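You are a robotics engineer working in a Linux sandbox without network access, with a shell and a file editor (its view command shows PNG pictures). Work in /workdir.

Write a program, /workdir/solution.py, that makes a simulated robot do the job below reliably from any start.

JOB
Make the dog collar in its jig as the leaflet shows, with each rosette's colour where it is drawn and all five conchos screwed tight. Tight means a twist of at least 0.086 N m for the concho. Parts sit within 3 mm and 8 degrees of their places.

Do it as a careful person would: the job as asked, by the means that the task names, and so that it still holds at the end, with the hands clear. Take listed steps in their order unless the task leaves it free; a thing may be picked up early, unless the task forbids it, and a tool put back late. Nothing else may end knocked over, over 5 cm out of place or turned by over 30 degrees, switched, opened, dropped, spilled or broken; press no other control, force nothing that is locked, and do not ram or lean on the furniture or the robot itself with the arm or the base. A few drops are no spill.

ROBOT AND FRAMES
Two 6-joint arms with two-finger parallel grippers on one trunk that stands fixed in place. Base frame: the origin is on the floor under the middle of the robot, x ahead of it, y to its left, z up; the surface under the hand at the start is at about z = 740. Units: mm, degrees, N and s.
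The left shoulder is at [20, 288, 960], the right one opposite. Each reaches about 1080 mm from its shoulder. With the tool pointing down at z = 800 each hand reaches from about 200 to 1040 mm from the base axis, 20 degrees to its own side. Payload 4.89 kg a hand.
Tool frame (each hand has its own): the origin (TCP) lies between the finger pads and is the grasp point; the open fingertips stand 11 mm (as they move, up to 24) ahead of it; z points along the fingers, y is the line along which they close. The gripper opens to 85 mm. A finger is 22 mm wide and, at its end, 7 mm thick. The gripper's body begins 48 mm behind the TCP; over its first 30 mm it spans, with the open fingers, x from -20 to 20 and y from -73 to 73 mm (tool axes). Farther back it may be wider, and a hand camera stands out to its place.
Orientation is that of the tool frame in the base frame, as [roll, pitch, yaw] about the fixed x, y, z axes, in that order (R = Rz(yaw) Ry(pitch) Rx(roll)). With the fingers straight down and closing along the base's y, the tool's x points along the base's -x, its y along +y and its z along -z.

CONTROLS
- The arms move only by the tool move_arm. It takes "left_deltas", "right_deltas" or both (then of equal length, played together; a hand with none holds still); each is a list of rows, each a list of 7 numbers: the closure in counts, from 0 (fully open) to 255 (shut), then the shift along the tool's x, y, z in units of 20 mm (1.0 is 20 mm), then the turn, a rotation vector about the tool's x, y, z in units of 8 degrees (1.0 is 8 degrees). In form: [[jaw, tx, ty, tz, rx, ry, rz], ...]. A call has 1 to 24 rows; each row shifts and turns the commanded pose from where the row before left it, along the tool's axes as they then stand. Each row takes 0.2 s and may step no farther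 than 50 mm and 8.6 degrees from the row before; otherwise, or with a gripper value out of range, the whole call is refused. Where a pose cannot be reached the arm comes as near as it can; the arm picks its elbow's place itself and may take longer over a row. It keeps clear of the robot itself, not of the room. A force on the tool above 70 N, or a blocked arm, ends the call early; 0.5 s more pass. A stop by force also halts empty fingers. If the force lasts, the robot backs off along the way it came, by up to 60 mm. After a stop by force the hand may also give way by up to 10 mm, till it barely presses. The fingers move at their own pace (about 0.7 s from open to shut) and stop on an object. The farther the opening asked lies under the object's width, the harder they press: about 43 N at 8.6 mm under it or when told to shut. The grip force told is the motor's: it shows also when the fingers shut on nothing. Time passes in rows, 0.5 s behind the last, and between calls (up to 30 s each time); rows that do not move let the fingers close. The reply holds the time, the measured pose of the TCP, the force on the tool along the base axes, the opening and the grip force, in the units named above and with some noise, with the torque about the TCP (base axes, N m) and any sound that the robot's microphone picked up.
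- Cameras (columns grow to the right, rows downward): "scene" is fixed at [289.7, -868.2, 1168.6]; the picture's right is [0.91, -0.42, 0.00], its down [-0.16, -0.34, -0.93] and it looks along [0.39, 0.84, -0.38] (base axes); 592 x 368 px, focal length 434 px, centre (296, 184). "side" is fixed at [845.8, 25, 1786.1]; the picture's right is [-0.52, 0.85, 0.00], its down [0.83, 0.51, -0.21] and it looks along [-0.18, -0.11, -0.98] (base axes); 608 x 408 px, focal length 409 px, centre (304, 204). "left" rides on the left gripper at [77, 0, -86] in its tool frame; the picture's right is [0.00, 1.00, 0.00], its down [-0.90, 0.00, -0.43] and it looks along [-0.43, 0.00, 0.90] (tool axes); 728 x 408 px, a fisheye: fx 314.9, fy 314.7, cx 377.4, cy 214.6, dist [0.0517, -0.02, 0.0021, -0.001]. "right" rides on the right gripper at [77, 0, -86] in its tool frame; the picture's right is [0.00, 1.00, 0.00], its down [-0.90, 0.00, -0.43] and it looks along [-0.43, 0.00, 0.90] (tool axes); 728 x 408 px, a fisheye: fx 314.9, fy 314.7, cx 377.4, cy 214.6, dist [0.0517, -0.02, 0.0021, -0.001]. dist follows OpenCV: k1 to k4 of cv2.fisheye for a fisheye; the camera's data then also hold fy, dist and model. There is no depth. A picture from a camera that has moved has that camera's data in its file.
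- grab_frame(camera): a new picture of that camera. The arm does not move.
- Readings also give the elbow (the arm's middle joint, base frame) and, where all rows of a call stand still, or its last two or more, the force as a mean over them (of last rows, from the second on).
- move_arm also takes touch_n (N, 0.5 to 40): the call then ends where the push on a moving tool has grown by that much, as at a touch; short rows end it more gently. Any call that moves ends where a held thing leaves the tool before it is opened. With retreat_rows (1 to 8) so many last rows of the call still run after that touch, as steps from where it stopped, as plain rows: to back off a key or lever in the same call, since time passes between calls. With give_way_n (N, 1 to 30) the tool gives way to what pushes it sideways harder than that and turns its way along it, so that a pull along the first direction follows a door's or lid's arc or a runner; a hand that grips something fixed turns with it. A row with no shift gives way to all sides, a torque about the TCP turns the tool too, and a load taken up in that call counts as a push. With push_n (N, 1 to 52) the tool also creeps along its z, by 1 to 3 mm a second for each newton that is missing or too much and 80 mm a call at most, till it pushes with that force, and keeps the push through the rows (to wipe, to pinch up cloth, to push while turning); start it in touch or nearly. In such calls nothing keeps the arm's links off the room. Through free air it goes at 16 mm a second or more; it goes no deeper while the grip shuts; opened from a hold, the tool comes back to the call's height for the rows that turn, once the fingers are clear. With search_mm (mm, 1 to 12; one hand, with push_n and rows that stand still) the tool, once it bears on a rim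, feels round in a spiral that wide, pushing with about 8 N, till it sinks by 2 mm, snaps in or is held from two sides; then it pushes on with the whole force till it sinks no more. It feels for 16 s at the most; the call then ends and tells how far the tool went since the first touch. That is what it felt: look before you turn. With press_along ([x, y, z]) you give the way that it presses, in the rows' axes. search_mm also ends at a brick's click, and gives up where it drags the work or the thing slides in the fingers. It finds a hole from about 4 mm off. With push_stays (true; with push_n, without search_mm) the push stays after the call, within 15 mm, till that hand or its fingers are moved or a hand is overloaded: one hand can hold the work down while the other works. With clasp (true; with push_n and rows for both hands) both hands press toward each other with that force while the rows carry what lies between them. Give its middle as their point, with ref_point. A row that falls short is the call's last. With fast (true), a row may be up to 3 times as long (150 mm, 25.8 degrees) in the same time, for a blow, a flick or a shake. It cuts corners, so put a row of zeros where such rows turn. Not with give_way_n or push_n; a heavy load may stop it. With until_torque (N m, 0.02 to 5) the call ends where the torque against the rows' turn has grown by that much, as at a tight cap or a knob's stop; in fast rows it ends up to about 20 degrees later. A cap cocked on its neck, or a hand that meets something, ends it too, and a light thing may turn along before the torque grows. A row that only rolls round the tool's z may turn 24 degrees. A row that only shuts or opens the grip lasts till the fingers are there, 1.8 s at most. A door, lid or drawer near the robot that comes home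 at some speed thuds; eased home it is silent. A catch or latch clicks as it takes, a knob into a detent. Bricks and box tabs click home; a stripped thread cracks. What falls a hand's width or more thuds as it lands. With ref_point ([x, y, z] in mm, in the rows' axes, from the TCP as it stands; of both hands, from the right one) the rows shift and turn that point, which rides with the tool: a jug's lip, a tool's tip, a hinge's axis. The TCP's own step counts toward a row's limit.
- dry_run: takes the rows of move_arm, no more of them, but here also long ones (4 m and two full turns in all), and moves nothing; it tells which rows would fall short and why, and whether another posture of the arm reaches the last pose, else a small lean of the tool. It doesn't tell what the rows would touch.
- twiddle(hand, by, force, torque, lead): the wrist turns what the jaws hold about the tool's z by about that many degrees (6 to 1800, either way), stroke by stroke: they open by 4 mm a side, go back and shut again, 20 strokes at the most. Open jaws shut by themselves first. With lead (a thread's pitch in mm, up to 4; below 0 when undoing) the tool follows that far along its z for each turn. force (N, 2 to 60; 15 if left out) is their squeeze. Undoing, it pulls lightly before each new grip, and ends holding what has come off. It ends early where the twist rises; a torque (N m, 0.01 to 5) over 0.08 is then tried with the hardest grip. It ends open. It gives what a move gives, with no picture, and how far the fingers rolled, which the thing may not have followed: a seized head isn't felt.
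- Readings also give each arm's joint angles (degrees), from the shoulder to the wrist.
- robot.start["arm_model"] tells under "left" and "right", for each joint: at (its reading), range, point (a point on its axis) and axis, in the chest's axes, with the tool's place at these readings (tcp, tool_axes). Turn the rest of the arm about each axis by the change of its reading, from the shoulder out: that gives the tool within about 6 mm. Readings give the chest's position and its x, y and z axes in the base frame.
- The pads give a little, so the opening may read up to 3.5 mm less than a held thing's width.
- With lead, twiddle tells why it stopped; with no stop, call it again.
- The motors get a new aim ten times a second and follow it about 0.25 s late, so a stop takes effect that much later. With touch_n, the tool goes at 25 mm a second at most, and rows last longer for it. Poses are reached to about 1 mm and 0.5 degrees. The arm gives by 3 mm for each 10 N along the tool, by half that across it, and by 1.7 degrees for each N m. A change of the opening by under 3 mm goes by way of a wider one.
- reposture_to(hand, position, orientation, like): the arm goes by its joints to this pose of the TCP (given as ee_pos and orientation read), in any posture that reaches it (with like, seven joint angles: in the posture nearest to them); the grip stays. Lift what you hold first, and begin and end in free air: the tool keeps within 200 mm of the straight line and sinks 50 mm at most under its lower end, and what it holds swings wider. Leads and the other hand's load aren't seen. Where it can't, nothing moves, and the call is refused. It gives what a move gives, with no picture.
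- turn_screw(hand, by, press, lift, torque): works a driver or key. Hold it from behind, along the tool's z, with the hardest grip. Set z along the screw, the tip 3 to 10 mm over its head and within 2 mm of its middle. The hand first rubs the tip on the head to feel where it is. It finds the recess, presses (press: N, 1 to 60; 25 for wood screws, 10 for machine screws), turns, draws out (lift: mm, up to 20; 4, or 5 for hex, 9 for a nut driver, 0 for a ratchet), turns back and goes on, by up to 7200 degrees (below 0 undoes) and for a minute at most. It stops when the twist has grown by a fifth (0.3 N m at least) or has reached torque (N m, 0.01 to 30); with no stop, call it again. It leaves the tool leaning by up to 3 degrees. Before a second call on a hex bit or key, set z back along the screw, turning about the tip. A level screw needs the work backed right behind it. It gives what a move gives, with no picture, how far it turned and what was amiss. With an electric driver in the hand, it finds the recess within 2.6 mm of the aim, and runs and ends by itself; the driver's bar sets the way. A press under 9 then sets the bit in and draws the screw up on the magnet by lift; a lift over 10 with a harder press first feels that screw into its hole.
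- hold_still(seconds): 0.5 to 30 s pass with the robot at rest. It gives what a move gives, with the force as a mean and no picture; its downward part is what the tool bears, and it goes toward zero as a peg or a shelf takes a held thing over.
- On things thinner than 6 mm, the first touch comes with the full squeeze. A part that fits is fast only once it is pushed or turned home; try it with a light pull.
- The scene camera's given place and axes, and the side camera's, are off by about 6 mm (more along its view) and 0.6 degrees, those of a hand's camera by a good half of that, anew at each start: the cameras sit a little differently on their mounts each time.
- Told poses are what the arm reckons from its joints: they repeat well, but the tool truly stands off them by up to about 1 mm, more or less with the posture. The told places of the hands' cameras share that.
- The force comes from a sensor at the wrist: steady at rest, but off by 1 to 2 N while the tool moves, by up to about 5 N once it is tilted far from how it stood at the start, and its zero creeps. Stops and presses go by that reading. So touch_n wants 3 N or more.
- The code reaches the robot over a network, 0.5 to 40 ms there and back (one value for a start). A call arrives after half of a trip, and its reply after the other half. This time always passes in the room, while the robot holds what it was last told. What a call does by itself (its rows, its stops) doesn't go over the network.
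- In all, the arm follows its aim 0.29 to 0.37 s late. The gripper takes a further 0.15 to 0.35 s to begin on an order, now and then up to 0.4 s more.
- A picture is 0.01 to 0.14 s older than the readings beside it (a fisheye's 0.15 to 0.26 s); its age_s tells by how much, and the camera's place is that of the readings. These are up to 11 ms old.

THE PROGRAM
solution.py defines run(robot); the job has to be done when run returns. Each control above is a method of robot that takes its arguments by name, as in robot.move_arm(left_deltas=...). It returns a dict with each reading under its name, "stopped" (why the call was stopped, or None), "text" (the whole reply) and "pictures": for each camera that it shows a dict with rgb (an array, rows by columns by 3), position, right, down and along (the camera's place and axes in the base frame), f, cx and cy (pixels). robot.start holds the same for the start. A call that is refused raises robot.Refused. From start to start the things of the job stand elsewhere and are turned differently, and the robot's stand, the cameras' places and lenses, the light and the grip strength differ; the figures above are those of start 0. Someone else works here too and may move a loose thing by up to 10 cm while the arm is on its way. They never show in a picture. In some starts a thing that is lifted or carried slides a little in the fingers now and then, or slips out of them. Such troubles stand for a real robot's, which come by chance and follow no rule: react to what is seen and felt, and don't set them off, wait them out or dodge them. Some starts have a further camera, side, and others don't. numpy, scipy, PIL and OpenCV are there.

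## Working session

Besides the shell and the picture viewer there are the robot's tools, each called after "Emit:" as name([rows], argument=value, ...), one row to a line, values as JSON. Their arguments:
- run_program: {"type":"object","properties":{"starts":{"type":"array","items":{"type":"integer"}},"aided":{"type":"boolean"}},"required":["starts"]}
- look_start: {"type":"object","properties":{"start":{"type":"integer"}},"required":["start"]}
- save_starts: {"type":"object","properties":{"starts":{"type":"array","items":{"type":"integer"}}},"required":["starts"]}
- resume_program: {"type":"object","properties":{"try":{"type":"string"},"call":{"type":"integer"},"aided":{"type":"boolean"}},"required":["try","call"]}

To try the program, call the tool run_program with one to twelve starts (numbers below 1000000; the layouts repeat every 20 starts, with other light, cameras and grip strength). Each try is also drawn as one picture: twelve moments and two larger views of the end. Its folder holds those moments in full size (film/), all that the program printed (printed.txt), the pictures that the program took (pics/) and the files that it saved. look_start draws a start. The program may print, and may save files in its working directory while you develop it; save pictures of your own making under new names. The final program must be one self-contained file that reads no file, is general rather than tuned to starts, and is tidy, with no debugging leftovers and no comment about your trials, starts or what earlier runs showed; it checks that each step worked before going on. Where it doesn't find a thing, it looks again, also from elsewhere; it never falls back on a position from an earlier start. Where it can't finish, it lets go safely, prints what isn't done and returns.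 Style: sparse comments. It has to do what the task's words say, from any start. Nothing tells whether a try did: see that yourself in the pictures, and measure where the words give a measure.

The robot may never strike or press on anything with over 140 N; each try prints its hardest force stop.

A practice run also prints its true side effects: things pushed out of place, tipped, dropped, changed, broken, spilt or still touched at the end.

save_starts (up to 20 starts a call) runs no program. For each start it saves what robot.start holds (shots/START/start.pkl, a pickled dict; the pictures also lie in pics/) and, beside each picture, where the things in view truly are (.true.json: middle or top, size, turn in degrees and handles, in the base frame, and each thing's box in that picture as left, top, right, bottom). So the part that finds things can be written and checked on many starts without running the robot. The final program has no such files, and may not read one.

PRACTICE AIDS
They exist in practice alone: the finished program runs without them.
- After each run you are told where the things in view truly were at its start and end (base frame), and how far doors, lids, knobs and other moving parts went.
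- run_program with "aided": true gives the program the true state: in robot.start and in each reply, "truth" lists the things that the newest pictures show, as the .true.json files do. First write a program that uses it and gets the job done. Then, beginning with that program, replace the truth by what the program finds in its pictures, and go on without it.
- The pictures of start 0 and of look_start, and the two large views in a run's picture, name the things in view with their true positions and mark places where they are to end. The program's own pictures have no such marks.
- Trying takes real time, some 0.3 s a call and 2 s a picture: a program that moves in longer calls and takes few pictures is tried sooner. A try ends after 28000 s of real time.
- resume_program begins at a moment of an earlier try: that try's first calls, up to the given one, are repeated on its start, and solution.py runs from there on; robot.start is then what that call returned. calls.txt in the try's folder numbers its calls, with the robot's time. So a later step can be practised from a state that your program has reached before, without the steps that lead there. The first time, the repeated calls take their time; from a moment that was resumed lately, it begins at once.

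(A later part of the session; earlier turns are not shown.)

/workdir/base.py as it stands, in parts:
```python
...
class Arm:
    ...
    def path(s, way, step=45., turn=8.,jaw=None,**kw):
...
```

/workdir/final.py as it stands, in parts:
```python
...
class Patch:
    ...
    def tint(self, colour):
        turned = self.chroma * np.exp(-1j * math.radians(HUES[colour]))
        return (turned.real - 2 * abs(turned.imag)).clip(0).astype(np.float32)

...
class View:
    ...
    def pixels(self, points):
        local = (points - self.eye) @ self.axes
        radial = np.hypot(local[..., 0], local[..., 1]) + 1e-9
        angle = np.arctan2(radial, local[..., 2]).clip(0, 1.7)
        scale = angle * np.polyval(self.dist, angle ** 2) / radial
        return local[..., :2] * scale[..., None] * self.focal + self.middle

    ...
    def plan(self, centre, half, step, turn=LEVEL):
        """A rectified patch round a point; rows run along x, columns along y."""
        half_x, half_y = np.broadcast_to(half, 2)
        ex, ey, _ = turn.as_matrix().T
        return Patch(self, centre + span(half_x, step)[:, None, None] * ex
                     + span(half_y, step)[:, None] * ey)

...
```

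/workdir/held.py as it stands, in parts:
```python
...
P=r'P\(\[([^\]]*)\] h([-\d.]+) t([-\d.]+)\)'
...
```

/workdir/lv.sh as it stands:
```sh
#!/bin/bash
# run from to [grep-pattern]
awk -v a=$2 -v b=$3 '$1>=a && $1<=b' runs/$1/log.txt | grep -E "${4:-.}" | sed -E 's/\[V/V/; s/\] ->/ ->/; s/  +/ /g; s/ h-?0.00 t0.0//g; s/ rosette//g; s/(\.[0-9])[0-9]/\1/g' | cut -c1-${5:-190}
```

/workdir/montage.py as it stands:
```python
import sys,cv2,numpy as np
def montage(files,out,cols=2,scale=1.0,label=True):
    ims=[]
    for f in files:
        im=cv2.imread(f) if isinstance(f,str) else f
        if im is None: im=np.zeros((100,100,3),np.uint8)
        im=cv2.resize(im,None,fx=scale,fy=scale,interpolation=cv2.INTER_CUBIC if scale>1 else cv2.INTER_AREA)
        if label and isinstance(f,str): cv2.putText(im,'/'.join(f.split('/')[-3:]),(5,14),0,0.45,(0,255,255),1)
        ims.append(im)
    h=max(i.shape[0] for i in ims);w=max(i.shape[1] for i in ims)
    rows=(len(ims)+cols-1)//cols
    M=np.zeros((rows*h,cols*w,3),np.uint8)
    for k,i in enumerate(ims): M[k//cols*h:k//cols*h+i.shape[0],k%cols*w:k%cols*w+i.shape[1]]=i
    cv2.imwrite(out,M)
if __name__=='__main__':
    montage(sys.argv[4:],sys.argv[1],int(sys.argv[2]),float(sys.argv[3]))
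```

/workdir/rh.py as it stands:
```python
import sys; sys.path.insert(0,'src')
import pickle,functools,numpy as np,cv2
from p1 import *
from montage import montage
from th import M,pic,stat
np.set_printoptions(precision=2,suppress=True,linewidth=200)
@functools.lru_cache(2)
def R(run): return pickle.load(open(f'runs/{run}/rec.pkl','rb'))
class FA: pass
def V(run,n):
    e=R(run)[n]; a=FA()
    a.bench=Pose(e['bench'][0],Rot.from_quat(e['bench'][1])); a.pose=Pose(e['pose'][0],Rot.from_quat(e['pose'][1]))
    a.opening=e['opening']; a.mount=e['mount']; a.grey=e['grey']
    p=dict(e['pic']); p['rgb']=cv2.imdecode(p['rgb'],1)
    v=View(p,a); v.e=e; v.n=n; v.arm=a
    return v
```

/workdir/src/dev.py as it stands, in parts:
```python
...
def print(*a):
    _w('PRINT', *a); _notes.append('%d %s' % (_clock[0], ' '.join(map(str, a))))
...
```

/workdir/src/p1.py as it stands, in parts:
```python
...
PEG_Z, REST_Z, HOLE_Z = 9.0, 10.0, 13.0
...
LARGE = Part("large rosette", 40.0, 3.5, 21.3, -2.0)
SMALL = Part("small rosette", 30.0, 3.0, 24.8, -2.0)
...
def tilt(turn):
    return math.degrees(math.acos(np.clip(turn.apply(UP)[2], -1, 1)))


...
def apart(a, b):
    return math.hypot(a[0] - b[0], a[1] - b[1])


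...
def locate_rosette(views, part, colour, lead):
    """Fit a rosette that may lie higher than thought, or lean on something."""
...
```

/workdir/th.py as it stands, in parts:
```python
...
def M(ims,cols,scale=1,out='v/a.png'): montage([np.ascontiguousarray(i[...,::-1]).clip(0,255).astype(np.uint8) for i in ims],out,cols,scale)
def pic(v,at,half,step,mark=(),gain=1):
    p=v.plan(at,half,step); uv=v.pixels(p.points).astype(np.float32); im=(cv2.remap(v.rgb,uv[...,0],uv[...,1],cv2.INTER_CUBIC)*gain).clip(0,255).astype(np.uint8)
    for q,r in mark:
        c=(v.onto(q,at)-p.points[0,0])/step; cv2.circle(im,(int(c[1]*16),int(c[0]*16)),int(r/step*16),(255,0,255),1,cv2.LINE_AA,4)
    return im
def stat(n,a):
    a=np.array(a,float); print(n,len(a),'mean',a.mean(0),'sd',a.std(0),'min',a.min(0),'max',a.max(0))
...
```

Emit:
run_program(starts=[200,201,202,203,204,205,206,207,208,209,210,217])

```text
start 200: the program ran to its end; ended at 1388 s after 1014 calls; force stops 0; side effects: none; picture: runs/027_start200/film.png
truly, at the start (base frame, mm): face strap middle [720.0, -45.0, 764.0], turned -90.0 degrees; inlay strip middle [780.0, -45.0, 763.0], turned -90.0 degrees; large rosette middle [750.0, 285.0, 763.0], turned -90.0 degrees; large rosette middle [675.0, -305.0, 763.0], turned -90.0 degrees; large rosette middle [605.0, 285.0, 763.0], turned -90.0 degrees; large rosette middle [675.0, -375.0, 763.0], turned -90.0 degrees; large rosette middle [675.0, 215.0, 763.0], turned -90.0 degrees; small rosette middle [605.0, -305.0, 762.0], turned -90.0 degrees; small rosette middle [605.0, 215.0, 762.0], turned -90.0 degrees; small rosette middle [750.0, -375.0, 762.0], turned -90.0 degrees; small rosette middle [675.0, 285.0, 762.0], turned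 -90.0 degrees; small rosette middle [605.0, -375.0, 762.0], turned -90.0 degrees; concho middle [837.0, 43.0, 745.0], turned 65.0 degrees; concho middle [845.0, -52.0, 745.0], turned -22.0 degrees; concho middle [808.0, 260.0, 757.0], turned 165.0 degrees; concho middle [902.0, -242.0, 745.0], turned 18.0 degrees
truly, at the end (base frame, mm): face strap middle [635.0, -46.0, 770.0], turned -90.0 degrees; inlay strip middle [635.0, -47.0, 772.0], turned -90.0 degrees; large rosette middle [635.0, -47.0, 775.0], turned -92.0 degrees; large rosette middle [635.0, 9.0, 775.0], turned -88.0 degrees; large rosette middle [635.0, 65.0, 775.0], turned -90.0 degrees; large rosette middle [636.0, -102.0, 775.0], turned -91.0 degrees; large rosette middle [635.0, -159.0, 775.0], turned -91.0 degrees; small rosette middle [635.0, -158.0, 778.0], turned -103.0 degrees; small rosette middle [635.0, -47.0, 778.0], turned -93.0 degrees; small rosette middle [635.0, -103.0, 778.0], turned -92.0 degrees; small rosette middle [635.0, 9.0, 778.0], turned -103.0 degrees; small rosette middle [636.0, 66.0, 778.0], turned -112.0 degrees; concho middle [635.0, 66.0, 785.0], turned 51.0 degrees; concho middle [635.0, -46.0, 785.0], turned -85.0 degrees; concho middle [635.0, 10.0, 785.0], turned 149.0 degrees; concho middle [635.0, -158.0, 785.0], turned 7.0 degrees
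1387 The collar is made.

start 201: the program ran to its end; ended at 1209 s after 883 calls; force stops 0; side effects: none; picture: runs/027_start201/film.png
truly, at the start (base frame, mm): face strap middle [670.0, 105.0, 764.0], turned -90.0 degrees; inlay strip middle [730.0, 105.0, 763.0], turned -90.0 degrees; large rosette middle [700.0, 435.0, 763.0], turned -90.0 degrees; large rosette middle [625.0, -155.0, 763.0], turned -90.0 degrees; large rosette middle [555.0, 435.0, 763.0], turned -90.0 degrees; large rosette middle [625.0, -225.0, 763.0], turned -90.0 degrees; large rosette middle [625.0, 365.0, 763.0], turned -90.0 degrees; small rosette middle [555.0, -155.0, 762.0], turned -90.0 degrees; small rosette middle [555.0, 365.0, 762.0], turned -90.0 degrees; small rosette middle [700.0, -225.0, 762.0], turned -90.0 degrees; small rosette middle [625.0, 435.0, 762.0], turned -90.0 degrees; small rosette middle [555.0, -225.0, 762.0], turned -90.0 degrees; concho middle [496.0, 121.0, 745.0], turned 102.0 degrees; concho middle [797.0, 294.0, 745.0], turned 69.0 degrees; concho middle [473.0, 221.0, 745.0], turned -103.0 degrees; concho middle [494.0, -29.0, 745.0], turned -71.0 degrees
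truly, at the end (base frame, mm): face strap middle [586.0, 104.0, 770.0], turned -90.0 degrees; inlay strip middle [585.0, 104.0, 772.0], turned -90.0 degrees; large rosette middle [585.0, 216.0, 775.0], turned -91.0 degrees; large rosette middle [585.0, 48.0, 775.0], turned -88.0 degrees; large rosette middle [586.0, -8.0, 775.0], turned -92.0 degrees; large rosette middle [586.0, 160.0, 775.0], turned -89.0 degrees; large rosette middle [586.0, 104.0, 775.0], turned -88.0 degrees; small rosette middle [586.0, 216.0, 778.0], turned -87.0 degrees; small rosette middle [586.0, 160.0, 778.0], turned -89.0 degrees; small rosette middle [586.0, 48.0, 778.0], turned -118.0 degrees; small rosette middle [585.0, 104.0, 778.0], turned -92.0 degrees; small rosette middle [587.0, -8.0, 778.0], turned -76.0 degrees; concho middle [586.0, 160.0, 785.0], turned 79.0 degrees; concho middle [586.0, 216.0, 785.0], turned 52.0 degrees; concho middle [586.0, 104.0, 785.0], turned -125.0 degrees; concho middle [586.0, 48.0, 785.0], turned -94.0 degrees
1208 The collar is made.

start 202: the program ran to its end; ended at 1363 s after 967 calls; force stops 0; side effects: none; picture: runs/027_start202/film.png
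truly, at the start (base frame, mm): face strap middle [620.0, -45.0, 764.0], turned -90.0 degrees; inlay strip middle [680.0, -45.0, 763.0], turned -90.0 degrees; large rosette middle [650.0, 285.0, 763.0], turned -90.0 degrees; large rosette middle [575.0, -305.0, 763.0], turned -90.0 degrees; large rosette middle [505.0, 285.0, 763.0], turned -90.0 degrees; large rosette middle [575.0, -375.0, 763.0], turned -90.0 degrees; large rosette middle [575.0, 215.0, 763.0], turned -90.0 degrees; small rosette middle [505.0, -305.0, 762.0], turned -90.0 degrees; small rosette middle [505.0, 215.0, 762.0], turned -90.0 degrees; small rosette middle [650.0, -375.0, 762.0], turned -90.0 degrees; small rosette middle [575.0, 285.0, 762.0], turned -90.0 degrees; small rosette middle [505.0, -375.0, 762.0], turned -90.0 degrees; concho middle [728.0, 220.0, 745.0], turned 122.0 degrees; concho middle [749.0, -45.0, 745.0], turned 9.0 degrees; concho middle [439.0, 98.0, 745.0], turned 104.0 degrees; concho middle [773.0, -165.0, 745.0], turned -72.0 degrees
truly, at the end (base frame, mm): face strap middle [536.0, -46.0, 770.0], turned -90.0 degrees; inlay strip middle [536.0, -46.0, 772.0], turned -90.0 degrees; large rosette middle [536.0, 66.0, 775.0], turned -89.0 degrees; large rosette middle [535.0, 10.0, 775.0], turned -89.0 degrees; large rosette middle [535.0, -158.0, 775.0], turned -101.0 degrees; large rosette middle [535.0, -102.0, 775.0], turned -88.0 degrees; large rosette middle [535.0, -46.0, 775.0], turned -92.0 degrees; small rosette middle [535.0, 66.0, 778.0], turned -77.0 degrees; small rosette middle [535.0, 11.0, 778.0], turned -91.0 degrees; small rosette middle [534.0, -102.0, 778.0], turned -93.0 degrees; small rosette middle [535.0, -46.0, 778.0], turned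 -92.0 degrees; small rosette middle [535.0, -158.0, 778.0], turned -101.0 degrees; concho middle [535.0, 66.0, 785.0], turned 92.0 degrees; concho middle [535.0, 10.0, 785.0], turned -5.0 degrees; concho middle [535.0, -46.0, 785.0], turned -45.0 degrees; concho middle [535.0, -102.0, 785.0], turned -85.0 degrees
1363 The collar is made.

start 203: the program ran to its end; ended at 1254 s after 931 calls; force stops 0; side effects: none; picture: runs/027_start203/film.png
truly, at the start (base frame, mm): face strap middle [670.0, 105.0, 764.0], turned -90.0 degrees; inlay strip middle [730.0, 105.0, 763.0], turned -90.0 degrees; large rosette middle [700.0, 435.0, 763.0], turned -90.0 degrees; large rosette middle [625.0, -155.0, 763.0], turned -90.0 degrees; large rosette middle [555.0, 435.0, 763.0], turned -90.0 degrees; large rosette middle [625.0, -225.0, 763.0], turned -90.0 degrees; large rosette middle [625.0, 365.0, 763.0], turned -90.0 degrees; small rosette middle [555.0, -155.0, 762.0], turned -90.0 degrees; small rosette middle [555.0, 365.0, 762.0], turned -90.0 degrees; small rosette middle [700.0, -225.0, 762.0], turned -90.0 degrees; small rosette middle [625.0, 435.0, 762.0], turned -90.0 degrees; small rosette middle [555.0, -225.0, 762.0], turned -90.0 degrees; concho middle [486.0, 271.0, 745.0], turned -110.0 degrees; concho middle [494.0, 384.0, 745.0], turned 24.0 degrees; concho middle [791.0, 298.0, 745.0], turned -122.0 degrees; concho middle [830.0, -189.0, 745.0], turned 179.0 degrees
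truly, at the end (base frame, mm): face strap middle [587.0, 105.0, 770.0], turned -90.0 degrees; inlay strip middle [587.0, 105.0, 772.0], turned -90.0 degrees; large rosette middle [588.0, 217.0, 775.0], turned -88.0 degrees; large rosette middle [587.0, 161.0, 775.0], turned -77.0 degrees; large rosette middle [585.0, -7.0, 775.0], turned -107.0 degrees; large rosette middle [587.0, 49.0, 775.0], turned -92.0 degrees; large rosette middle [587.0, 105.0, 775.0], turned -89.0 degrees; small rosette middle [587.0, 217.0, 778.0], turned -95.0 degrees; small rosette middle [587.0, 106.0, 778.0], turned -101.0 degrees; small rosette middle [586.0, 49.0, 778.0], turned -92.0 degrees; small rosette middle [587.0, 161.0, 778.0], turned -88.0 degrees; small rosette middle [585.0, -7.0, 778.0], turned -107.0 degrees; concho middle [587.0, 161.0, 785.0], turned -129.0 degrees; concho middle [586.0, 105.0, 785.0], turned 2.0 degrees; concho middle [587.0, 217.0, 785.0], turned -137.0 degrees; concho middle [586.0, -7.0, 785.0], turned 172.0 degrees
1253 The collar is made.

start 204: the program ran to its end; ended at 1490 s after 1037 calls; force stops 0; side effects: none; picture: runs/027_start204/film.png
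truly, at the start (base frame, mm): face strap middle [620.0, 55.0, 764.0], turned -90.0 degrees; inlay strip middle [680.0, 55.0, 763.0], turned -90.0 degrees; large rosette middle [650.0, 385.0, 763.0], turned -90.0 degrees; large rosette middle [575.0, -205.0, 763.0], turned -90.0 degrees; large rosette middle [505.0, 385.0, 763.0], turned -90.0 degrees; large rosette middle [575.0, -275.0, 763.0], turned -90.0 degrees; large rosette middle [575.0, 315.0, 763.0], turned -90.0 degrees; small rosette middle [505.0, -205.0, 762.0], turned -90.0 degrees; small rosette middle [505.0, 315.0, 762.0], turned -90.0 degrees; small rosette middle [650.0, -275.0, 762.0], turned -90.0 degrees; small rosette middle [575.0, 385.0, 762.0], turned -90.0 degrees; small rosette middle [505.0, -275.0, 762.0], turned -90.0 degrees; concho middle [410.0, 188.0, 745.0], turned -51.0 degrees; concho middle [739.0, 358.0, 745.0], turned -117.0 degrees; concho middle [684.0, 432.0, 751.0], turned -11.0 degrees; concho middle [626.0, -210.0, 757.0], turned -161.0 degrees
truly, at the end (base frame, mm): face strap middle [535.0, 57.0, 770.0], turned -90.0 degrees; inlay strip middle [534.0, 57.0, 772.0], turned -90.0 degrees; large rosette middle [534.0, 168.0, 775.0], turned -91.0 degrees; large rosette middle [534.0, 112.0, 775.0], turned -92.0 degrees; large rosette middle [534.0, -55.0, 775.0], turned -89.0 degrees; large rosette middle [534.0, 1.0, 775.0], turned -92.0 degrees; large rosette middle [534.0, 56.0, 775.0], turned -89.0 degrees; small rosette middle [535.0, 168.0, 778.0], turned 17.0 degrees; small rosette middle [534.0, 112.0, 778.0], turned -92.0 degrees; small rosette middle [534.0, 1.0, 778.0], turned -88.0 degrees; small rosette middle [534.0, 57.0, 778.0], turned -135.0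 degrees; small rosette middle [534.0, -55.0, 778.0], turned -92.0 degrees; concho middle [535.0, 56.0, 785.0], turned -71.0 degrees; concho middle [535.0, 112.0, 785.0], turned -133.0 degrees; concho middle [535.0, 168.0, 785.0], turned -40.0 degrees; concho middle [534.0, 0.0, 785.0], turned -172.0 degrees
674 search | 675 small rosette 5 (teal): the small rosette does not go over its post | 756 small rosette 5 (teal): it slipped out | 1489 The collar is made.

start 205: the program ran to its end; ended at 1233 s after 875 calls; force stops 0; side effects: none; picture: runs/027_start205/film.png
truly, at the start (base frame, mm): face strap middle [620.0, -45.0, 764.0], turned -90.0 degrees; inlay strip middle [680.0, -45.0, 763.0], turned -90.0 degrees; large rosette middle [650.0, 285.0, 763.0], turned -90.0 degrees; large rosette middle [575.0, -305.0, 763.0], turned -90.0 degrees; large rosette middle [505.0, 285.0, 763.0], turned -90.0 degrees; large rosette middle [575.0, -375.0, 763.0], turned -90.0 degrees; large rosette middle [575.0, 215.0, 763.0], turned -90.0 degrees; small rosette middle [505.0, -305.0, 762.0], turned -90.0 degrees; small rosette middle [505.0, 215.0, 762.0], turned -90.0 degrees; small rosette middle [650.0, -375.0, 762.0], turned -90.0 degrees; small rosette middle [575.0, 285.0, 762.0], turned -90.0 degrees; small rosette middle [505.0, -375.0, 762.0], turned -90.0 degrees; concho middle [484.0, 96.0, 757.0], turned -43.0 degrees; concho middle [490.0, -67.0, 757.0], turned -63.0 degrees; concho middle [577.0, -161.0, 757.0], turned -96.0 degrees; concho middle [749.0, -154.0, 745.0], turned -166.0 degrees
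truly, at the end (base frame, mm): face strap middle [535.0, -45.0, 770.0], turned -90.0 degrees; inlay strip middle [535.0, -45.0, 772.0], turned -90.0 degrees; large rosette middle [534.0, 67.0, 775.0], turned -89.0 degrees; large rosette middle [535.0, -101.0, 775.0], turned -91.0 degrees; large rosette middle [535.0, -157.0, 775.0], turned -93.0 degrees; large rosette middle [536.0, 11.0, 775.0], turned -92.0 degrees; large rosette middle [535.0, -45.0, 775.0], turned -92.0 degrees; small rosette middle [534.0, 67.0, 778.0], turned -92.0 degrees; small rosette middle [534.0, -45.0, 778.0], turned -96.0 degrees; small rosette middle [535.0, -101.0, 778.0], turned -92.0 degrees; small rosette middle [535.0, 11.0, 778.0], turned -92.0 degrees; small rosette middle [535.0, -157.0, 778.0], turned -94.0 degrees; concho middle [535.0, 67.0, 785.0], turned -59.0 degrees; concho middle [535.0, 11.0, 785.0], turned -80.0 degrees; concho middle [535.0, -45.0, 785.0], turned -108.0 degrees; concho middle [535.0, -157.0, 785.0], turned -174.0 degrees
1232 The collar is made.

start 206: the program ran to its end; ended at 1191 s after 857 calls; force stops 0; side effects: none; picture: runs/027_start206/film.png
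truly, at the start (base frame, mm): face strap middle [570.0, -45.0, 764.0], turned -90.0 degrees; inlay strip middle [630.0, -45.0, 763.0], turned -90.0 degrees; large rosette middle [600.0, 285.0, 763.0], turned -90.0 degrees; large rosette middle [525.0, -305.0, 763.0], turned -90.0 degrees; large rosette middle [455.0, 285.0, 763.0], turned -90.0 degrees; large rosette middle [525.0, -375.0, 763.0], turned -90.0 degrees; large rosette middle [525.0, 215.0, 763.0], turned -90.0 degrees; small rosette middle [455.0, -305.0, 762.0], turned -90.0 degrees; small rosette middle [455.0, 215.0, 762.0], turned -90.0 degrees; small rosette middle [600.0, -375.0, 762.0], turned -90.0 degrees; small rosette middle [525.0, 285.0, 762.0], turned -90.0 degrees; small rosette middle [455.0, -375.0, 762.0], turned -90.0 degrees; concho middle [396.0, 87.0, 745.0], turned -76.0 degrees; concho middle [388.0, -77.0, 745.0], turned 54.0 degrees; concho middle [645.0, 201.0, 757.0], turned -41.0 degrees; concho middle [567.0, -254.0, 757.0], turned 166.0 degrees
truly, at the end (base frame, mm): face strap middle [484.0, -45.0, 770.0], turned -90.0 degrees; inlay strip middle [485.0, -45.0, 772.0], turned -90.0 degrees; large rosette middle [485.0, 67.0, 775.0], turned -89.0 degrees; large rosette middle [485.0, 11.0, 775.0], turned -92.0 degrees; large rosette middle [484.0, -157.0, 775.0], turned -101.0 degrees; large rosette middle [484.0, -101.0, 775.0], turned -91.0 degrees; large rosette middle [484.0, -45.0, 775.0], turned -88.0 degrees; small rosette middle [485.0, 67.0, 778.0], turned -91.0 degrees; small rosette middle [485.0, -45.0, 778.0], turned -104.0 degrees; small rosette middle [485.0, -101.0, 778.0], turned -91.0 degrees; small rosette middle [485.0, 11.0, 778.0], turned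 -110.0 degrees; small rosette middle [484.0, -157.0, 778.0], turned -101.0 degrees; concho middle [485.0, 11.0, 785.0], turned -88.0 degrees; concho middle [485.0, -45.0, 785.0], turned 40.0 degrees; concho middle [485.0, 67.0, 785.0], turned -51.0 degrees; concho middle [485.0, -157.0, 785.0], turned 142.0 degrees
938 search | 1190 The collar is made.

start 207: the program ran to its end; ended at 1172 s after 859 calls; force stops 0; side effects: none; picture: runs/027_start207/film.png
truly, at the start (base frame, mm): face strap middle [520.0, 155.0, 764.0], turned -90.0 degrees; inlay strip middle [580.0, 155.0, 763.0], turned -90.0 degrees; large rosette middle [550.0, 485.0, 763.0], turned -90.0 degrees; large rosette middle [475.0, -105.0, 763.0], turned -90.0 degrees; large rosette middle [405.0, 485.0, 763.0], turned -90.0 degrees; large rosette middle [475.0, -175.0, 763.0], turned -90.0 degrees; large rosette middle [475.0, 415.0, 763.0], turned -90.0 degrees; small rosette middle [405.0, -105.0, 762.0], turned -90.0 degrees; small rosette middle [405.0, 415.0, 762.0], turned -90.0 degrees; small rosette middle [550.0, -175.0, 762.0], turned -90.0 degrees; small rosette middle [475.0, 485.0, 762.0], turned -90.0 degrees; small rosette middle [405.0, -175.0, 762.0], turned -90.0 degrees; concho middle [667.0, 401.0, 745.0], turned 167.0 degrees; concho middle [605.0, 404.0, 757.0], turned 156.0 degrees; concho middle [481.0, 363.0, 757.0], turned -19.0 degrees; concho middle [388.0, 177.0, 757.0], turned 114.0 degrees
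truly, at the end (base frame, mm): face strap middle [436.0, 154.0, 770.0], turned -90.0 degrees; inlay strip middle [436.0, 154.0, 772.0], turned -90.0 degrees; large rosette middle [436.0, 266.0, 775.0], turned -91.0 degrees; large rosette middle [436.0, 210.0, 775.0], turned -92.0 degrees; large rosette middle [436.0, 154.0, 775.0], turned -89.0 degrees; large rosette middle [436.0, 98.0, 775.0], turned -92.0 degrees; large rosette middle [436.0, 42.0, 775.0], turned -90.0 degrees; small rosette middle [435.0, 266.0, 778.0], turned -117.0 degrees; small rosette middle [435.0, 154.0, 778.0], turned -101.0 degrees; small rosette middle [436.0, 99.0, 778.0], turned -104.0 degrees; small rosette middle [436.0, 210.0, 778.0], turned -86.0 degrees; small rosette middle [436.0, 42.0, 778.0], turned -94.0 degrees; concho middle [435.0, 210.0, 785.0], turned 150.0 degrees; concho middle [435.0, 154.0, 785.0], turned 145.0 degrees; concho middle [436.0, 266.0, 785.0], turned -31.0 degrees; concho middle [435.0, 98.0, 785.0], turned 97.0 degrees
1172 The collar is made.

start 208: the program ran to its end; ended at 1462 s after 996 calls; force stops 0; side effects: none; picture: runs/027_start208/film.png
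truly, at the start (base frame, mm): face strap middle [620.0, 155.0, 764.0], turned -90.0 degrees; inlay strip middle [680.0, 155.0, 763.0], turned -90.0 degrees; large rosette middle [650.0, 485.0, 763.0], turned -90.0 degrees; large rosette middle [575.0, -105.0, 763.0], turned -90.0 degrees; large rosette middle [505.0, 485.0, 763.0], turned -90.0 degrees; large rosette middle [575.0, -175.0, 763.0], turned -90.0 degrees; large rosette middle [575.0, 415.0, 763.0], turned -90.0 degrees; small rosette middle [505.0, -105.0, 762.0], turned -90.0 degrees; small rosette middle [505.0, 415.0, 762.0], turned -90.0 degrees; small rosette middle [650.0, -175.0, 762.0], turned -90.0 degrees; small rosette middle [575.0, 485.0, 762.0], turned -90.0 degrees; small rosette middle [505.0, -175.0, 762.0], turned -90.0 degrees; concho middle [569.0, 542.0, 745.0], turned -171.0 degrees; concho middle [428.0, 192.0, 745.0], turned 14.0 degrees; concho middle [707.0, 490.0, 757.0], turned 32.0 degrees; concho middle [620.0, -94.0, 757.0], turned 86.0 degrees
truly, at the end (base frame, mm): face strap middle [535.0, 154.0, 770.0], turned -90.0 degrees; inlay strip middle [536.0, 154.0, 772.0], turned -90.0 degrees; large rosette middle [536.0, 266.0, 775.0], turned -92.0 degrees; large rosette middle [535.0, 210.0, 775.0], turned -81.0 degrees; large rosette middle [536.0, 42.0, 775.0], turned -91.0 degrees; large rosette middle [535.0, 98.0, 775.0], turned -88.0 degrees; large rosette middle [535.0, 154.0, 775.0], turned -92.0 degrees; small rosette middle [535.0, 266.0, 778.0], turned -99.0 degrees; small rosette middle [535.0, 154.0, 778.0], turned -92.0 degrees; small rosette middle [535.0, 98.0, 778.0], turned -97.0 degrees; small rosette middle [535.0, 210.0, 778.0], turned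 -91.0 degrees; small rosette middle [536.0, 43.0, 778.0], turned -112.0 degrees; concho middle [536.0, 266.0, 785.0], turned -91.0 degrees; concho middle [535.0, 154.0, 785.0], turned 9.0 degrees; concho middle [535.0, 210.0, 785.0], turned 13.0 degrees; concho middle [535.0, 42.0, 785.0], turned 79.0 degrees
215 search | 1080 concho 4: the concho is not in the fingers | 1261 concho 5: it slipped out | 1462 The collar is made.

start 209: the program ran to its end; ended at 1196 s after 873 calls; force stops 0; side effects: none; picture: runs/027_start209/film.png
truly, at the start (base frame, mm): face strap middle [520.0, 105.0, 764.0], turned -90.0 degrees; inlay strip middle [580.0, 105.0, 763.0], turned -90.0 degrees; large rosette middle [550.0, 435.0, 763.0], turned -90.0 degrees; large rosette middle [475.0, -155.0, 763.0], turned -90.0 degrees; large rosette middle [405.0, 435.0, 763.0], turned -90.0 degrees; large rosette middle [475.0, -225.0, 763.0], turned -90.0 degrees; large rosette middle [475.0, 365.0, 763.0], turned -90.0 degrees; small rosette middle [405.0, -155.0, 762.0], turned -90.0 degrees; small rosette middle [405.0, 365.0, 762.0], turned -90.0 degrees; small rosette middle [550.0, -225.0, 762.0], turned -90.0 degrees; small rosette middle [475.0, 435.0, 762.0], turned -90.0 degrees; small rosette middle [405.0, -225.0, 762.0], turned -90.0 degrees; concho middle [489.0, 306.0, 757.0], turned -33.0 degrees; concho middle [343.0, 419.0, 745.0], turned -21.0 degrees; concho middle [466.0, 519.0, 745.0], turned -112.0 degrees; concho middle [389.0, 109.0, 757.0], turned -176.0 degrees
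truly, at the end (base frame, mm): face strap middle [436.0, 107.0, 770.0], turned -90.0 degrees; inlay strip middle [436.0, 106.0, 772.0], turned -90.0 degrees; large rosette middle [436.0, 218.0, 775.0], turned -90.0 degrees; large rosette middle [436.0, 163.0, 775.0], turned -89.0 degrees; large rosette middle [436.0, -6.0, 775.0], turned -92.0 degrees; large rosette middle [436.0, 50.0, 775.0], turned -91.0 degrees; large rosette middle [436.0, 106.0, 775.0], turned -92.0 degrees; small rosette middle [436.0, 219.0, 778.0], turned -91.0 degrees; small rosette middle [436.0, 107.0, 778.0], turned -102.0 degrees; small rosette middle [436.0, 51.0, 778.0], turned -88.0 degrees; small rosette middle [436.0, 163.0, 778.0], turned -106.0 degrees; small rosette middle [436.0, -6.0, 778.0], turned -106.0 degrees; concho middle [436.0, 163.0, 785.0], turned -46.0 degrees; concho middle [435.0, 51.0, 785.0], turned -40.0 degrees; concho middle [436.0, 219.0, 785.0], turned -128.0 degrees; concho middle [436.0, 107.0, 785.0], turned 169.0 degrees
213 search | 1196 The collar is made.

start 210: the program ran to its end; ended at 1274 s after 914 calls; force stops 0; side effects: none; picture: runs/027_start210/film.png
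truly, at the start (base frame, mm): face strap middle [570.0, 55.0, 764.0], turned -90.0 degrees; inlay strip middle [630.0, 55.0, 763.0], turned -90.0 degrees; large rosette middle [600.0, 385.0, 763.0], turned -90.0 degrees; large rosette middle [525.0, -205.0, 763.0], turned -90.0 degrees; large rosette middle [455.0, 385.0, 763.0], turned -90.0 degrees; large rosette middle [525.0, -275.0, 763.0], turned -90.0 degrees; large rosette middle [525.0, 315.0, 763.0], turned -90.0 degrees; small rosette middle [455.0, -205.0, 762.0], turned -90.0 degrees; small rosette middle [455.0, 315.0, 762.0], turned -90.0 degrees; small rosette middle [600.0, -275.0, 762.0], turned -90.0 degrees; small rosette middle [525.0, 385.0, 762.0], turned -90.0 degrees; small rosette middle [455.0, -275.0, 762.0], turned -90.0 degrees; concho middle [691.0, 110.0, 745.0], turned -70.0 degrees; concho middle [364.0, -46.0, 745.0], turned 153.0 degrees; concho middle [708.0, 258.0, 745.0], turned 101.0 degrees; concho middle [679.0, -357.0, 745.0], turned 56.0 degrees
truly, at the end (base frame, mm): face strap middle [486.0, 57.0, 770.0], turned -90.0 degrees; inlay strip middle [486.0, 57.0, 772.0], turned -90.0 degrees; large rosette middle [486.0, 170.0, 775.0], turned -89.0 degrees; large rosette middle [486.0, 1.0, 775.0], turned -89.0 degrees; large rosette middle [486.0, -55.0, 775.0], turned -107.0 degrees; large rosette middle [486.0, 113.0, 775.0], turned -89.0 degrees; large rosette middle [486.0, 57.0, 775.0], turned -92.0 degrees; small rosette middle [486.0, 170.0, 778.0], turned -89.0 degrees; small rosette middle [486.0, 57.0, 778.0], turned -93.0 degrees; small rosette middle [486.0, 1.0, 778.0], turned -92.0 degrees; small rosette middle [486.0, 113.0, 778.0], turned -99.0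 degrees; small rosette middle [486.0, -55.0, 778.0], turned -149.0 degrees; concho middle [486.0, 113.0, 785.0], turned 140.0 degrees; concho middle [486.0, 57.0, 785.0], turned 142.0 degrees; concho middle [486.0, 169.0, 785.0], turned 84.0 degrees; concho middle [485.0, -55.0, 785.0], turned 44.0 degrees
1273 The collar is made.

start 217: the program ran to its end; ended at 2375 s after 1914 calls; force stops 0; side effects: none; picture: runs/027_start217/film.png
truly, at the start (base frame, mm): face strap middle [520.0, 55.0, 764.0], turned -90.0 degrees; inlay strip middle [580.0, 55.0, 763.0], turned -90.0 degrees; large rosette middle [550.0, 385.0, 763.0], turned -90.0 degrees; large rosette middle [475.0, -205.0, 763.0], turned -90.0 degrees; large rosette middle [405.0, 385.0, 763.0], turned -90.0 degrees; large rosette middle [475.0, -275.0, 763.0], turned -90.0 degrees; large rosette middle [475.0, 315.0, 763.0], turned -90.0 degrees; small rosette middle [405.0, -205.0, 762.0], turned -90.0 degrees; small rosette middle [405.0, 315.0, 762.0], turned -90.0 degrees; small rosette middle [550.0, -275.0, 762.0], turned -90.0 degrees; small rosette middle [475.0, 385.0, 762.0], turned -90.0 degrees; small rosette middle [405.0, -275.0, 762.0], turned -90.0 degrees; concho middle [327.0, 397.0, 745.0], turned 20.0 degrees; concho middle [637.0, 27.0, 745.0], turned -135.0 degrees; concho middle [672.0, 171.0, 745.0], turned -141.0 degrees; concho middle [589.0, -128.0, 757.0], turned -172.0 degrees
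truly, at the end (base frame, mm): face strap middle [435.0, 54.0, 770.0], turned -90.0 degrees; inlay strip middle [435.0, 54.0, 772.0], turned -90.0 degrees; large rosette middle [436.0, -57.0, 775.0], turned -88.0 degrees; large rosette middle [435.0, -2.0, 775.0], turned -91.0 degrees; large rosette middle [525.0, 91.0, 754.0], turned -107.0 degrees; large rosette middle [475.0, -275.0, 763.0], turned -90.0 degrees; large rosette middle [475.0, 315.0, 763.0], turned -90.0 degrees; small rosette middle [405.0, -205.0, 762.0], turned -90.0 degrees; small rosette middle [405.0, 315.0, 762.0], turned -90.0 degrees; small rosette middle [550.0, -275.0, 762.0], turned -90.0 degrees; small rosette middle [475.0, 385.0, 762.0], turned -90.0 degrees; small rosette middle [405.0, -275.0, 762.0], turned -90.0 degrees; concho middle [327.0, 397.0, 745.0], turned 20.0 degrees; concho middle [637.0, 27.0, 745.0], turned -135.0 degrees; concho middle [672.0, 171.0, 745.0], turned -141.0 degrees; concho middle [589.0, -128.0, 757.0], turned -172.0 degrees
765 large rosette 3 (cream): no cream large rosette was found | 1032 large rosette 3 (cream): no cream large rosette was found | 1251 large rosette 3 (cream): no cream large rosette was found | 1495 large rosette 3 (cream): no cream large rosette was found | 1716 large rosette 3 (cream): no cream large rosette was found | 1930 large rosette 3 (cream): no cream large rosette was found | 2144 large rosette 3 (cream): no cream large rosette was found | 2365 large rosette 3 (cream): no cream large rosette was found | 2374 Not done: large rosette 3 (cream), large rosette 4 (teal), large rosette 5 (cream), small rosette 1 (teal), small rosette 2 (red), small rosette 3 (red), small rosette 4 (red), small rosette 5 (teal), concho 1, concho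 2, concho 3, concho 4, concho 5
```

```bash
cd /workdir; ./lv.sh 027_start217 230 770 "leads|locate|pick_|put_aside|PRINT|seated|> add" 230 | head -50
```

```text
 230.6 leads [L([-32.0, 259.0] 1.0 sr) L([38.0, 330.0] 1.0 sr) L([113.0, -330.0] 1.0 sr) L([-32.0, -330.0] 1.0 st) L([-32.0, -260.0] 1.0 st) L([-28.0, 330.0] 1.0 lc) L([38.0, 261.0] 1.0 lc) L([37.0, -331.0] 1.0 lt) L([37.0, -261.0
 242.1 locate_rosette [V34 V35] large cream [-27.7 329.6 10. ] -> P([-29.6, 329.7, 12.3] h-0.2 t6.2)
 249.6 pick_up [left large P([-29.6, 329.7, 10.6] h-0.2 t0.0) 14.7 0.0 -> P([0.8, -0.0, 17.2] h15.0 t0.1)
 249.6 pick_rosette [left V34 large P([-29.6, 329.7, 12.3] h-0.2 t6.2) 0 -> None
 259.0 put_aside [left -> [90. 35. 0.]
 266.3 locate_rosette [V36 V37] large cream [90. 35. 0.] -> None
 273.4 locate_rosette [V38 V39] large cream [ 38.3 260.6 10. ] -> None
 280.1 locate_rosette [V40 V41] large cream [111.3 329.6 10. ] -> None
 286.8 locate_rosette [V42 V43] large cream [-53.7 289.6 10. ] -> None
 293.5 locate_rosette [V44 V45] large cream [-49.7 229.6 10. ] -> None
 328.0 leads [L([-32.0, 260.0] 1.0 sr) L([39.0, 328.0] 1.0 sr) L([-32.0, -260.0] 1.0 st) L([114.0, -331.0] 1.0 sr) L([-32.0, -331.0] 1.0 st) L([38.0, 260.0] 1.0 lc) L([38.0, -261.0] 1.0 lt) L([37.0, -331.0] 1.0 lt) L([89.0, 31.0] 
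 340.9 locate_rosette [V54 V55] large cream [88.9 30.7 10. ] -> None
 348.0 locate_rosette [V56 V57] large cream [ 37.9 260.4 10. ] -> None
 354.7 locate_rosette [V58 V59] large cream [116.9 331.7 10. ] -> P([114.9, 329.9, 12.2] h0.1 t5.1)
 361.8 pick_up [left large P([114.9, 329.9, 9.0] h0.1 t0.0) -14.9 0.0 -> P([0.5, 0.0, 20.6] h-15.1 t0.1)
 361.8 pick_rosette [left V58 large P([114.9, 329.9, 12.2] h0.1 t5.1) 0 -> P([0.5, 0.0, 20.6] h-15.1 t0.1)
 388.6_seated [left large cream -112.0 -> True
 388.6 > add_rosette [. large teal -56.0 0]
 401.9 locate_rosette [V62 V63] large teal [ 37.6 -261.1 10. ] -> P([39.3, -260.1, 10.8] h-0.2 t1.0)
 409.1 pick_up [right large P([39.3, -260.1, 9.0] h-0.2 t0.0) 14.8 0.0 -> P([0.1, -0.0, 20.0] h14.8 t0.1)
 409.1 pick_rosette [right V62 large P([39.3, -260.1, 10.8] h-0.2 t1.0) 0 -> P([0.1, -0.0, 20.0] h14.8 t0.1)
 432.4_seated [right large teal -56.0 -> True
 432.4 > add_rosette [. large cream 0.0 0]
 446.5 locate_rosette [V66 V67] large cream [ 70.6 118.6 10. ] -> None
 453.2 locate_rosette [V68 V69] large cream [-52.6 227.4 10. ] -> None
 460.3 locate_rosette [V70 V71] large cream [ 67.6 192.6 10. ] -> None
 467.0 locate_rosette [V72 V73] large cream [ 66.4 351.4 10. ] -> None
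 477.6 leads [L([-32.0, 259.0] 1.0 sr) L([38.0, 330.0] 1.0 sr) L([113.0, -331.0] 1.0 sr) L([-32.0, -330.0] 1.0 st) L([-32.0, -260.0] 1.0 st) L([38.0, 258.0] 1.0 lc) L([37.0, -331.0] 1.0 lt) L([168.0, 495.0] 0.5 lc) L([-52.0, 226.0
 488.9 locate_rosette [V76 V77] large cream [ 38.1 257.6 10. ] -> None
 496.4 locate_rosette [V78 V79] large cream [168.1 494.6 10. ] -> None
 503.9 locate_rosette [V80 V81] large cream [-51.9 225.6 10. ] -> None
 510.7 locate_rosette [V82 V83] large cream [-50.9 290.6 10. ] -> None
 545.2 leads [L([-32.0, 260.0] 1.0 sr) L([39.0, 329.0] 1.0 sr) L([-32.0, -261.0] 1.0 st) L([-33.0, -330.0] 1.0 st) L([113.0, -331.0] 1.0 sr) L([82.0, 30.0] 1.0 lc) L([37.0, -331.0] 1.0 lt) L([37.0, 260.0] 0.7 lc) L([4.0, 157.0] 0.
 558.3 locate_rosette [V92 V93] large cream [82.3 30.1 10. ] -> None
 565.5 locate_rosette [V94 V95] large cream [ 37.2 260.2 10. ] -> None
 571.8 locate_rosette [V96 V97] large cream [ -0.1 291.5 10. ] -> None
 578.2 locate_rosette [V98 V99] large cream [-55.1 300.5 10. ] -> None
 584.5 locate_rosette [V100 V101] large cream [-62.1 347.5 10. ] -> None
 591.3 locate_rosette [V102 V103] large cream [-52.1 229.5 10. ] -> None
 645.3 leads [L([-31.0, 259.0] 1.0 sr) L([38.0, 329.0] 1.0 sr) L([-32.0, -331.0] 1.0 st) L([-32.0, -261.0] 1.0 st) L([114.0, -331.0] 1.0 sr) L([37.0, 258.0] 1.0 lc) L([85.0, 35.0] 1.0 lc) L([38.0, -332.0] 1.0 lt) L([-179.0, -33.0]
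 658.7 locate_rosette [V118 V119] large cream [85.3 34.6 10. ] -> None
 673.0 locate_rosette [V120 V121] large cream [154.3 -49.4 10. ] -> None
 679.8 locate_rosette [V122 V123] large cream [-17.1 -24.5 10. ] -> None
 688.1 locate_rosette [V124 V125] large cream [ -15.9 -205.1 10. ] -> None
 697.5 locate_rosette [V126 V127] large cream [-179.1 -32.5 10. ] -> None
 710.2 locate_rosette [V128 V129] large cream [ 37.1 258.3 10. ] -> None
 716.5 locate_rosette [V130 V131] large cream [-55.8 230.2 10. ] -> None
 723.8 locate_rosette [V132 V133] large cream [ 5.4 352.7 10. ] -> None
 731.3 locate_rosette [V134 V135] large cream [204.1 424.3 10. ] -> None
 738.7 locate_rosette [V136 V137] large cream [-163.8 306.2 10. ] -> None
```

```bash
cd /workdir; cat > t1.py <<'E'
from rh import *
ims=[];t=[]
for ns,at in (((34,35),[-30,330,12.]),((36,37),[90,35,3.]),((38,39),[40,260,12.]),((40,41),[115,330,12.])):
    for n in ns:
        v=V('027_start217',n); ims.append(pic(v,np.array(at),40,0.4))
        p=v.plan(np.array(at),40,0.4); 
        r=np.linalg.norm(p.points-np.array(at),axis=-1)
        i=(r>8)&(r<15); o=(r>26)&(r<32)
        print(n,'grey',np.round(v.grey,2),'in',np.round(np.median(p.chroma.real[i])+1j*np.median(p.chroma.imag[i]),2),'L %.2f'%np.median(p.light[i]),'out',np.round(np.median(p.chroma.real[o])+1j*np.median(p.chroma.imag[o]),2),'L %.2f'%np.median(p.light[o]), v.rgb[tuple(v.pixels(np.array(at)+[10,0,0])[::-1].astype(int))])
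        t.append(np.dstack([(p.tint('cream')*600).clip(0,255).astype(np.uint8)]*3))
M(ims+t,8)
E
python3 t1.py
```

```text
34 grey (-0.08+0.09j) in (0.05-0.22j) L 5.52 out (-0+0j) L 5.21 [254.96 254.18 211.34]
35 grey (-0.09+0.09j) in (0.15-0.32j) L 5.45 out (0.01-0j) L 5.23 [251.3  217.15 164.65]
36 grey (-0.08+0.09j) in -0.01j L 5.57 out (-0+0.01j) L 5.44 [254.44 253.48 234.27]
37 grey (-0.08+0.09j) in (0.21-0.33j) L 5.40 out (-0-0j) L 5.14 [235.3  200.36 151.75]
38 grey (-0.08+0.09j) in (0.01-0.09j) L 5.55 out 0j L 5.30 [254.63 254.88 224.94]
39 grey (-0.08+0.09j) in (0.21-0.33j) L 5.31 out (-0-0j) L 5.10 [215.   184.08 138.92]
40 grey (-0.08+0.09j) in (0.01-0.08j) L 5.55 out (0.01-0j) L 5.30 [253.7  254.39 215.52]
41 grey (-0.08+0.09j) in (0.22-0.34j) L 5.32 out (0.01-0.01j) L 5.10 [216.71 183.72 137.75]
```

View /workdir/v/a.png

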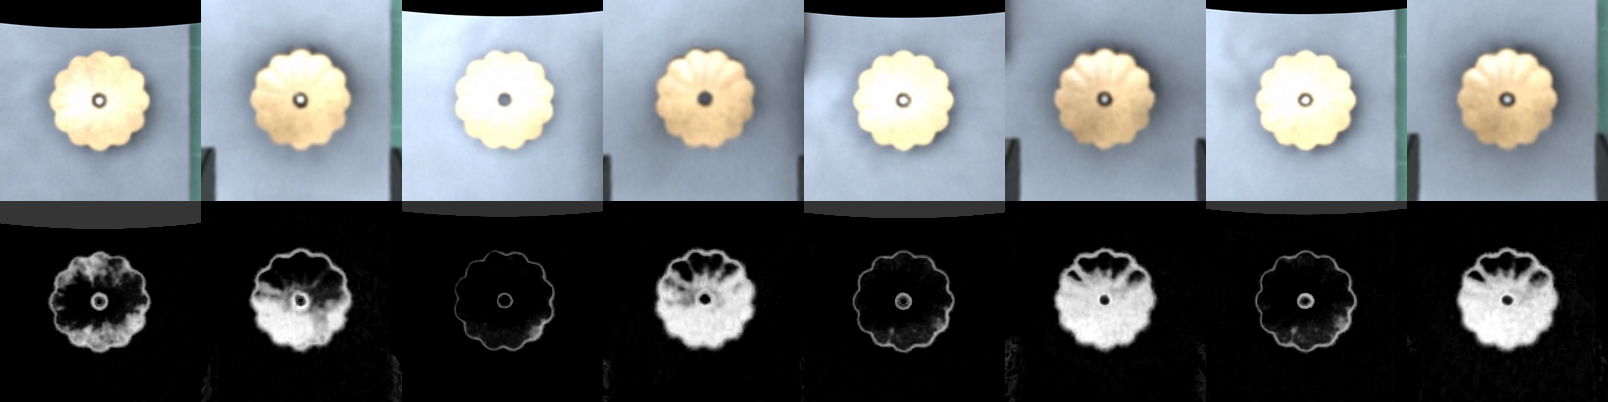

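```bash
cd /workdir; nproc; grep -h "locate_rosette" runs/027_start200/log.txt | head -2; grep -h "rosette_seated" runs/027_start200/log.txt | head -1; grep -h "^ *[0-9.]* fit_rosette" runs/027_start200/log.txt | head -1; cat held.py
cat > reg.py <<'E'
# regression of rosette perception on recorded views
from rh import *
import p1,re,glob,sys,os
from multiprocessing import Pool
PEGS={('large','cream'):[(115,330),(-30,330),(40,260)],('large','teal'):[(40,-260),(40,-330)],('small','red'):[(-30,260),(40,330),(115,-330)],('small','teal'):[(-30,-260),(-30,-330)]}
def one(a):
    run,cols=a; out=[]
    for l in open(f'runs/{run}/log.txt'):
        m=re.search(r'locate_rosette \[\[V(\d+) V(\d+)\] (\w+) rosette (\w+) \[([^]]*)\]\] -> (.*)',l)
        if not m or m[4] not in cols: continue
        part=LARGE if m[3]=='large' else SMALL; lead=np.array(m[5].split(),float)
        peg=[p for p in PEGS[m[3],m[4]] if apart(p,lead)<8]
        r=p1.locate_rosette([V(run,int(m[1])),V(run,int(m[2]))],part,m[4],lead)
        out.append((run,int(m[1]),m[3],m[4],lead,peg[0] if peg else None,m[6]!='None',None if r is None else np.r_[r.at,tilt(r.turn)]))
    return out
if __name__=='__main__':
    cols=sys.argv[1].split(','); runs=sorted(os.path.basename(d) for p in sys.argv[2:] for d in glob.glob(f'runs/{p}_start*'))
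    with Pool(os.cpu_count()) as P: res=sum(P.map(one,[(r,cols) for r in runs],1),[])
    pickle.dump(res,open('v/reg.pkl','wb'))
    print(len(res),'found',sum(r[7] is not None for r in res),'before',sum(r[6] for r in res))
    print('lost',[(r[0],r[1]) for r in res if r[6] and r[7] is None])
    print('new',[(r[0][-8:],r[1],r[7].round().tolist()) for r in res if not r[6] and r[7] is not None][:30])
    print('peg none',[(r[0],r[1]) for r in res if r[5] and r[7] is None])
    E=np.array([r[7]-[*r[5],PEG_Z+(1.75 if r[2]=='large' else 1.5),0] for r in res if r[5] and r[7] is not None]); stat('peg',E); print('tilt>4',(E[:,3]>4).sum(),'|z|>2',(abs(E[:,2])>2).sum())
E
time python3 reg.py cream 027 019
```

```text
2
 235.1 locate_rosette [[V36 V37] large rosette cream [-31.5 328.4  10. ]] -> None
 241.8 locate_rosette [[V38 V39] large rosette cream [ 37.5 259.4  10. ]] -> P([39.15, 259.61, 11.95] h-0.04 t0.8)
 271.7 rosette_seated [left large rosette cream -112.00] -> True
 252.5 fit_rosette [[V40] large rosette cream P([74.23, -92.34, 49.55] h-0.03 t0.1) 3.00] -> P([74.86, -92.19, 49.47] h-1.20 t2.0)
import re,glob,numpy as np
from rh import *
P=r'P\(\[([^\]]*)\] h([-\d.]+) t([-\d.]+)\)'
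def pose(m,k): return np.array(eval('['+m.group(k)+']')),float(m.group(k+1)),float(m.group(k+2))
def held_cases(runs):
    for run in runs:
        L=open(f'runs/{run}/log.txt').read().split('\n')
        for i,l in enumerate(L):
            m=re.search(r'fit_rosette \[\[V(\d+)\] (large|small) rosette (\w+) '+P+r' 3.00\] -> (None|'+P+')',l)
            if m:
                tr=[x for x in L[max(0,i-3):i] if 'TRUTH' in x]
                yield run,int(m.group(1)),LARGE if m.group(2)=='large' else SMALL,m.group(3),pose(m,4),None if m.group(7)=='None' else pose(m,8),tr[-1].split('TRUTH')[1] if tr else ''
RUNS=[r.split('/')[1] for r in sorted(glob.glob('runs/01[47]_*'))]
if __name__=='__main__':
    D=[];H=[]
    for run,n,part,col,p,f,tr in held_cases(RUNS):
        v=V(run,n); top=p[0]+[0,0,part.thick/2]
        h=find_hole(v,top-[0,0,0.8],6)
        d=None if f is None else f[0]-p[0]
        hd=None if h is None else v.tool.turn.inv().apply(h-top)[:2]
        if d is not None: D.append(np.r_[d,f[2]])
        if hd is not None: H.append(hd)
        if d is None or np.linalg.norm(d)>1 or f[2]>3 or hd is None or np.linalg.norm(hd-[0.3,0])>1: print(run,n,part.name[0],col,d,f and f[2],hd,p[0].round(),tr[:40])
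    stat('fit',D); stat('hole',H)
297 found 103 before 102
lost []
new [('start132', 91, [40.0, 260.0, 12.0, 2.0])]
peg none [('019_start107', 35), ('019_start107', 80), ('019_start135', 70), ('027_start200', 36), ('027_start200', 58), ('027_start217', 38), ('027_start217', 40), ('027_start217', 56), ('027_start217', 76), ('027_start217', 94), ('027_start217', 128), ('027_start217', 157), ('027_start217', 189), ('027_start217', 214), ('027_start217', 248), ('027_start217', 265), ('027_start217', 293), ('027_start217', 322), ('027_start217', 352), ('027_start217', 373), ('027_start217', 401), ('027_start217', 422), ('027_start217', 450), ('027_start217', 469), ('027_start217', 497)]
peg 73 mean [-0.34 -0.07  0.7   1.78] sd [0.36 0.22 0.64 1.16] min [-1.16 -0.51 -1.56  0.18] max [1.11 0.34 2.19 6.13]
tilt>4 6 |z|>2 2
real	1m18.547s
user	1m43.572s
sys	0m0.902s
```

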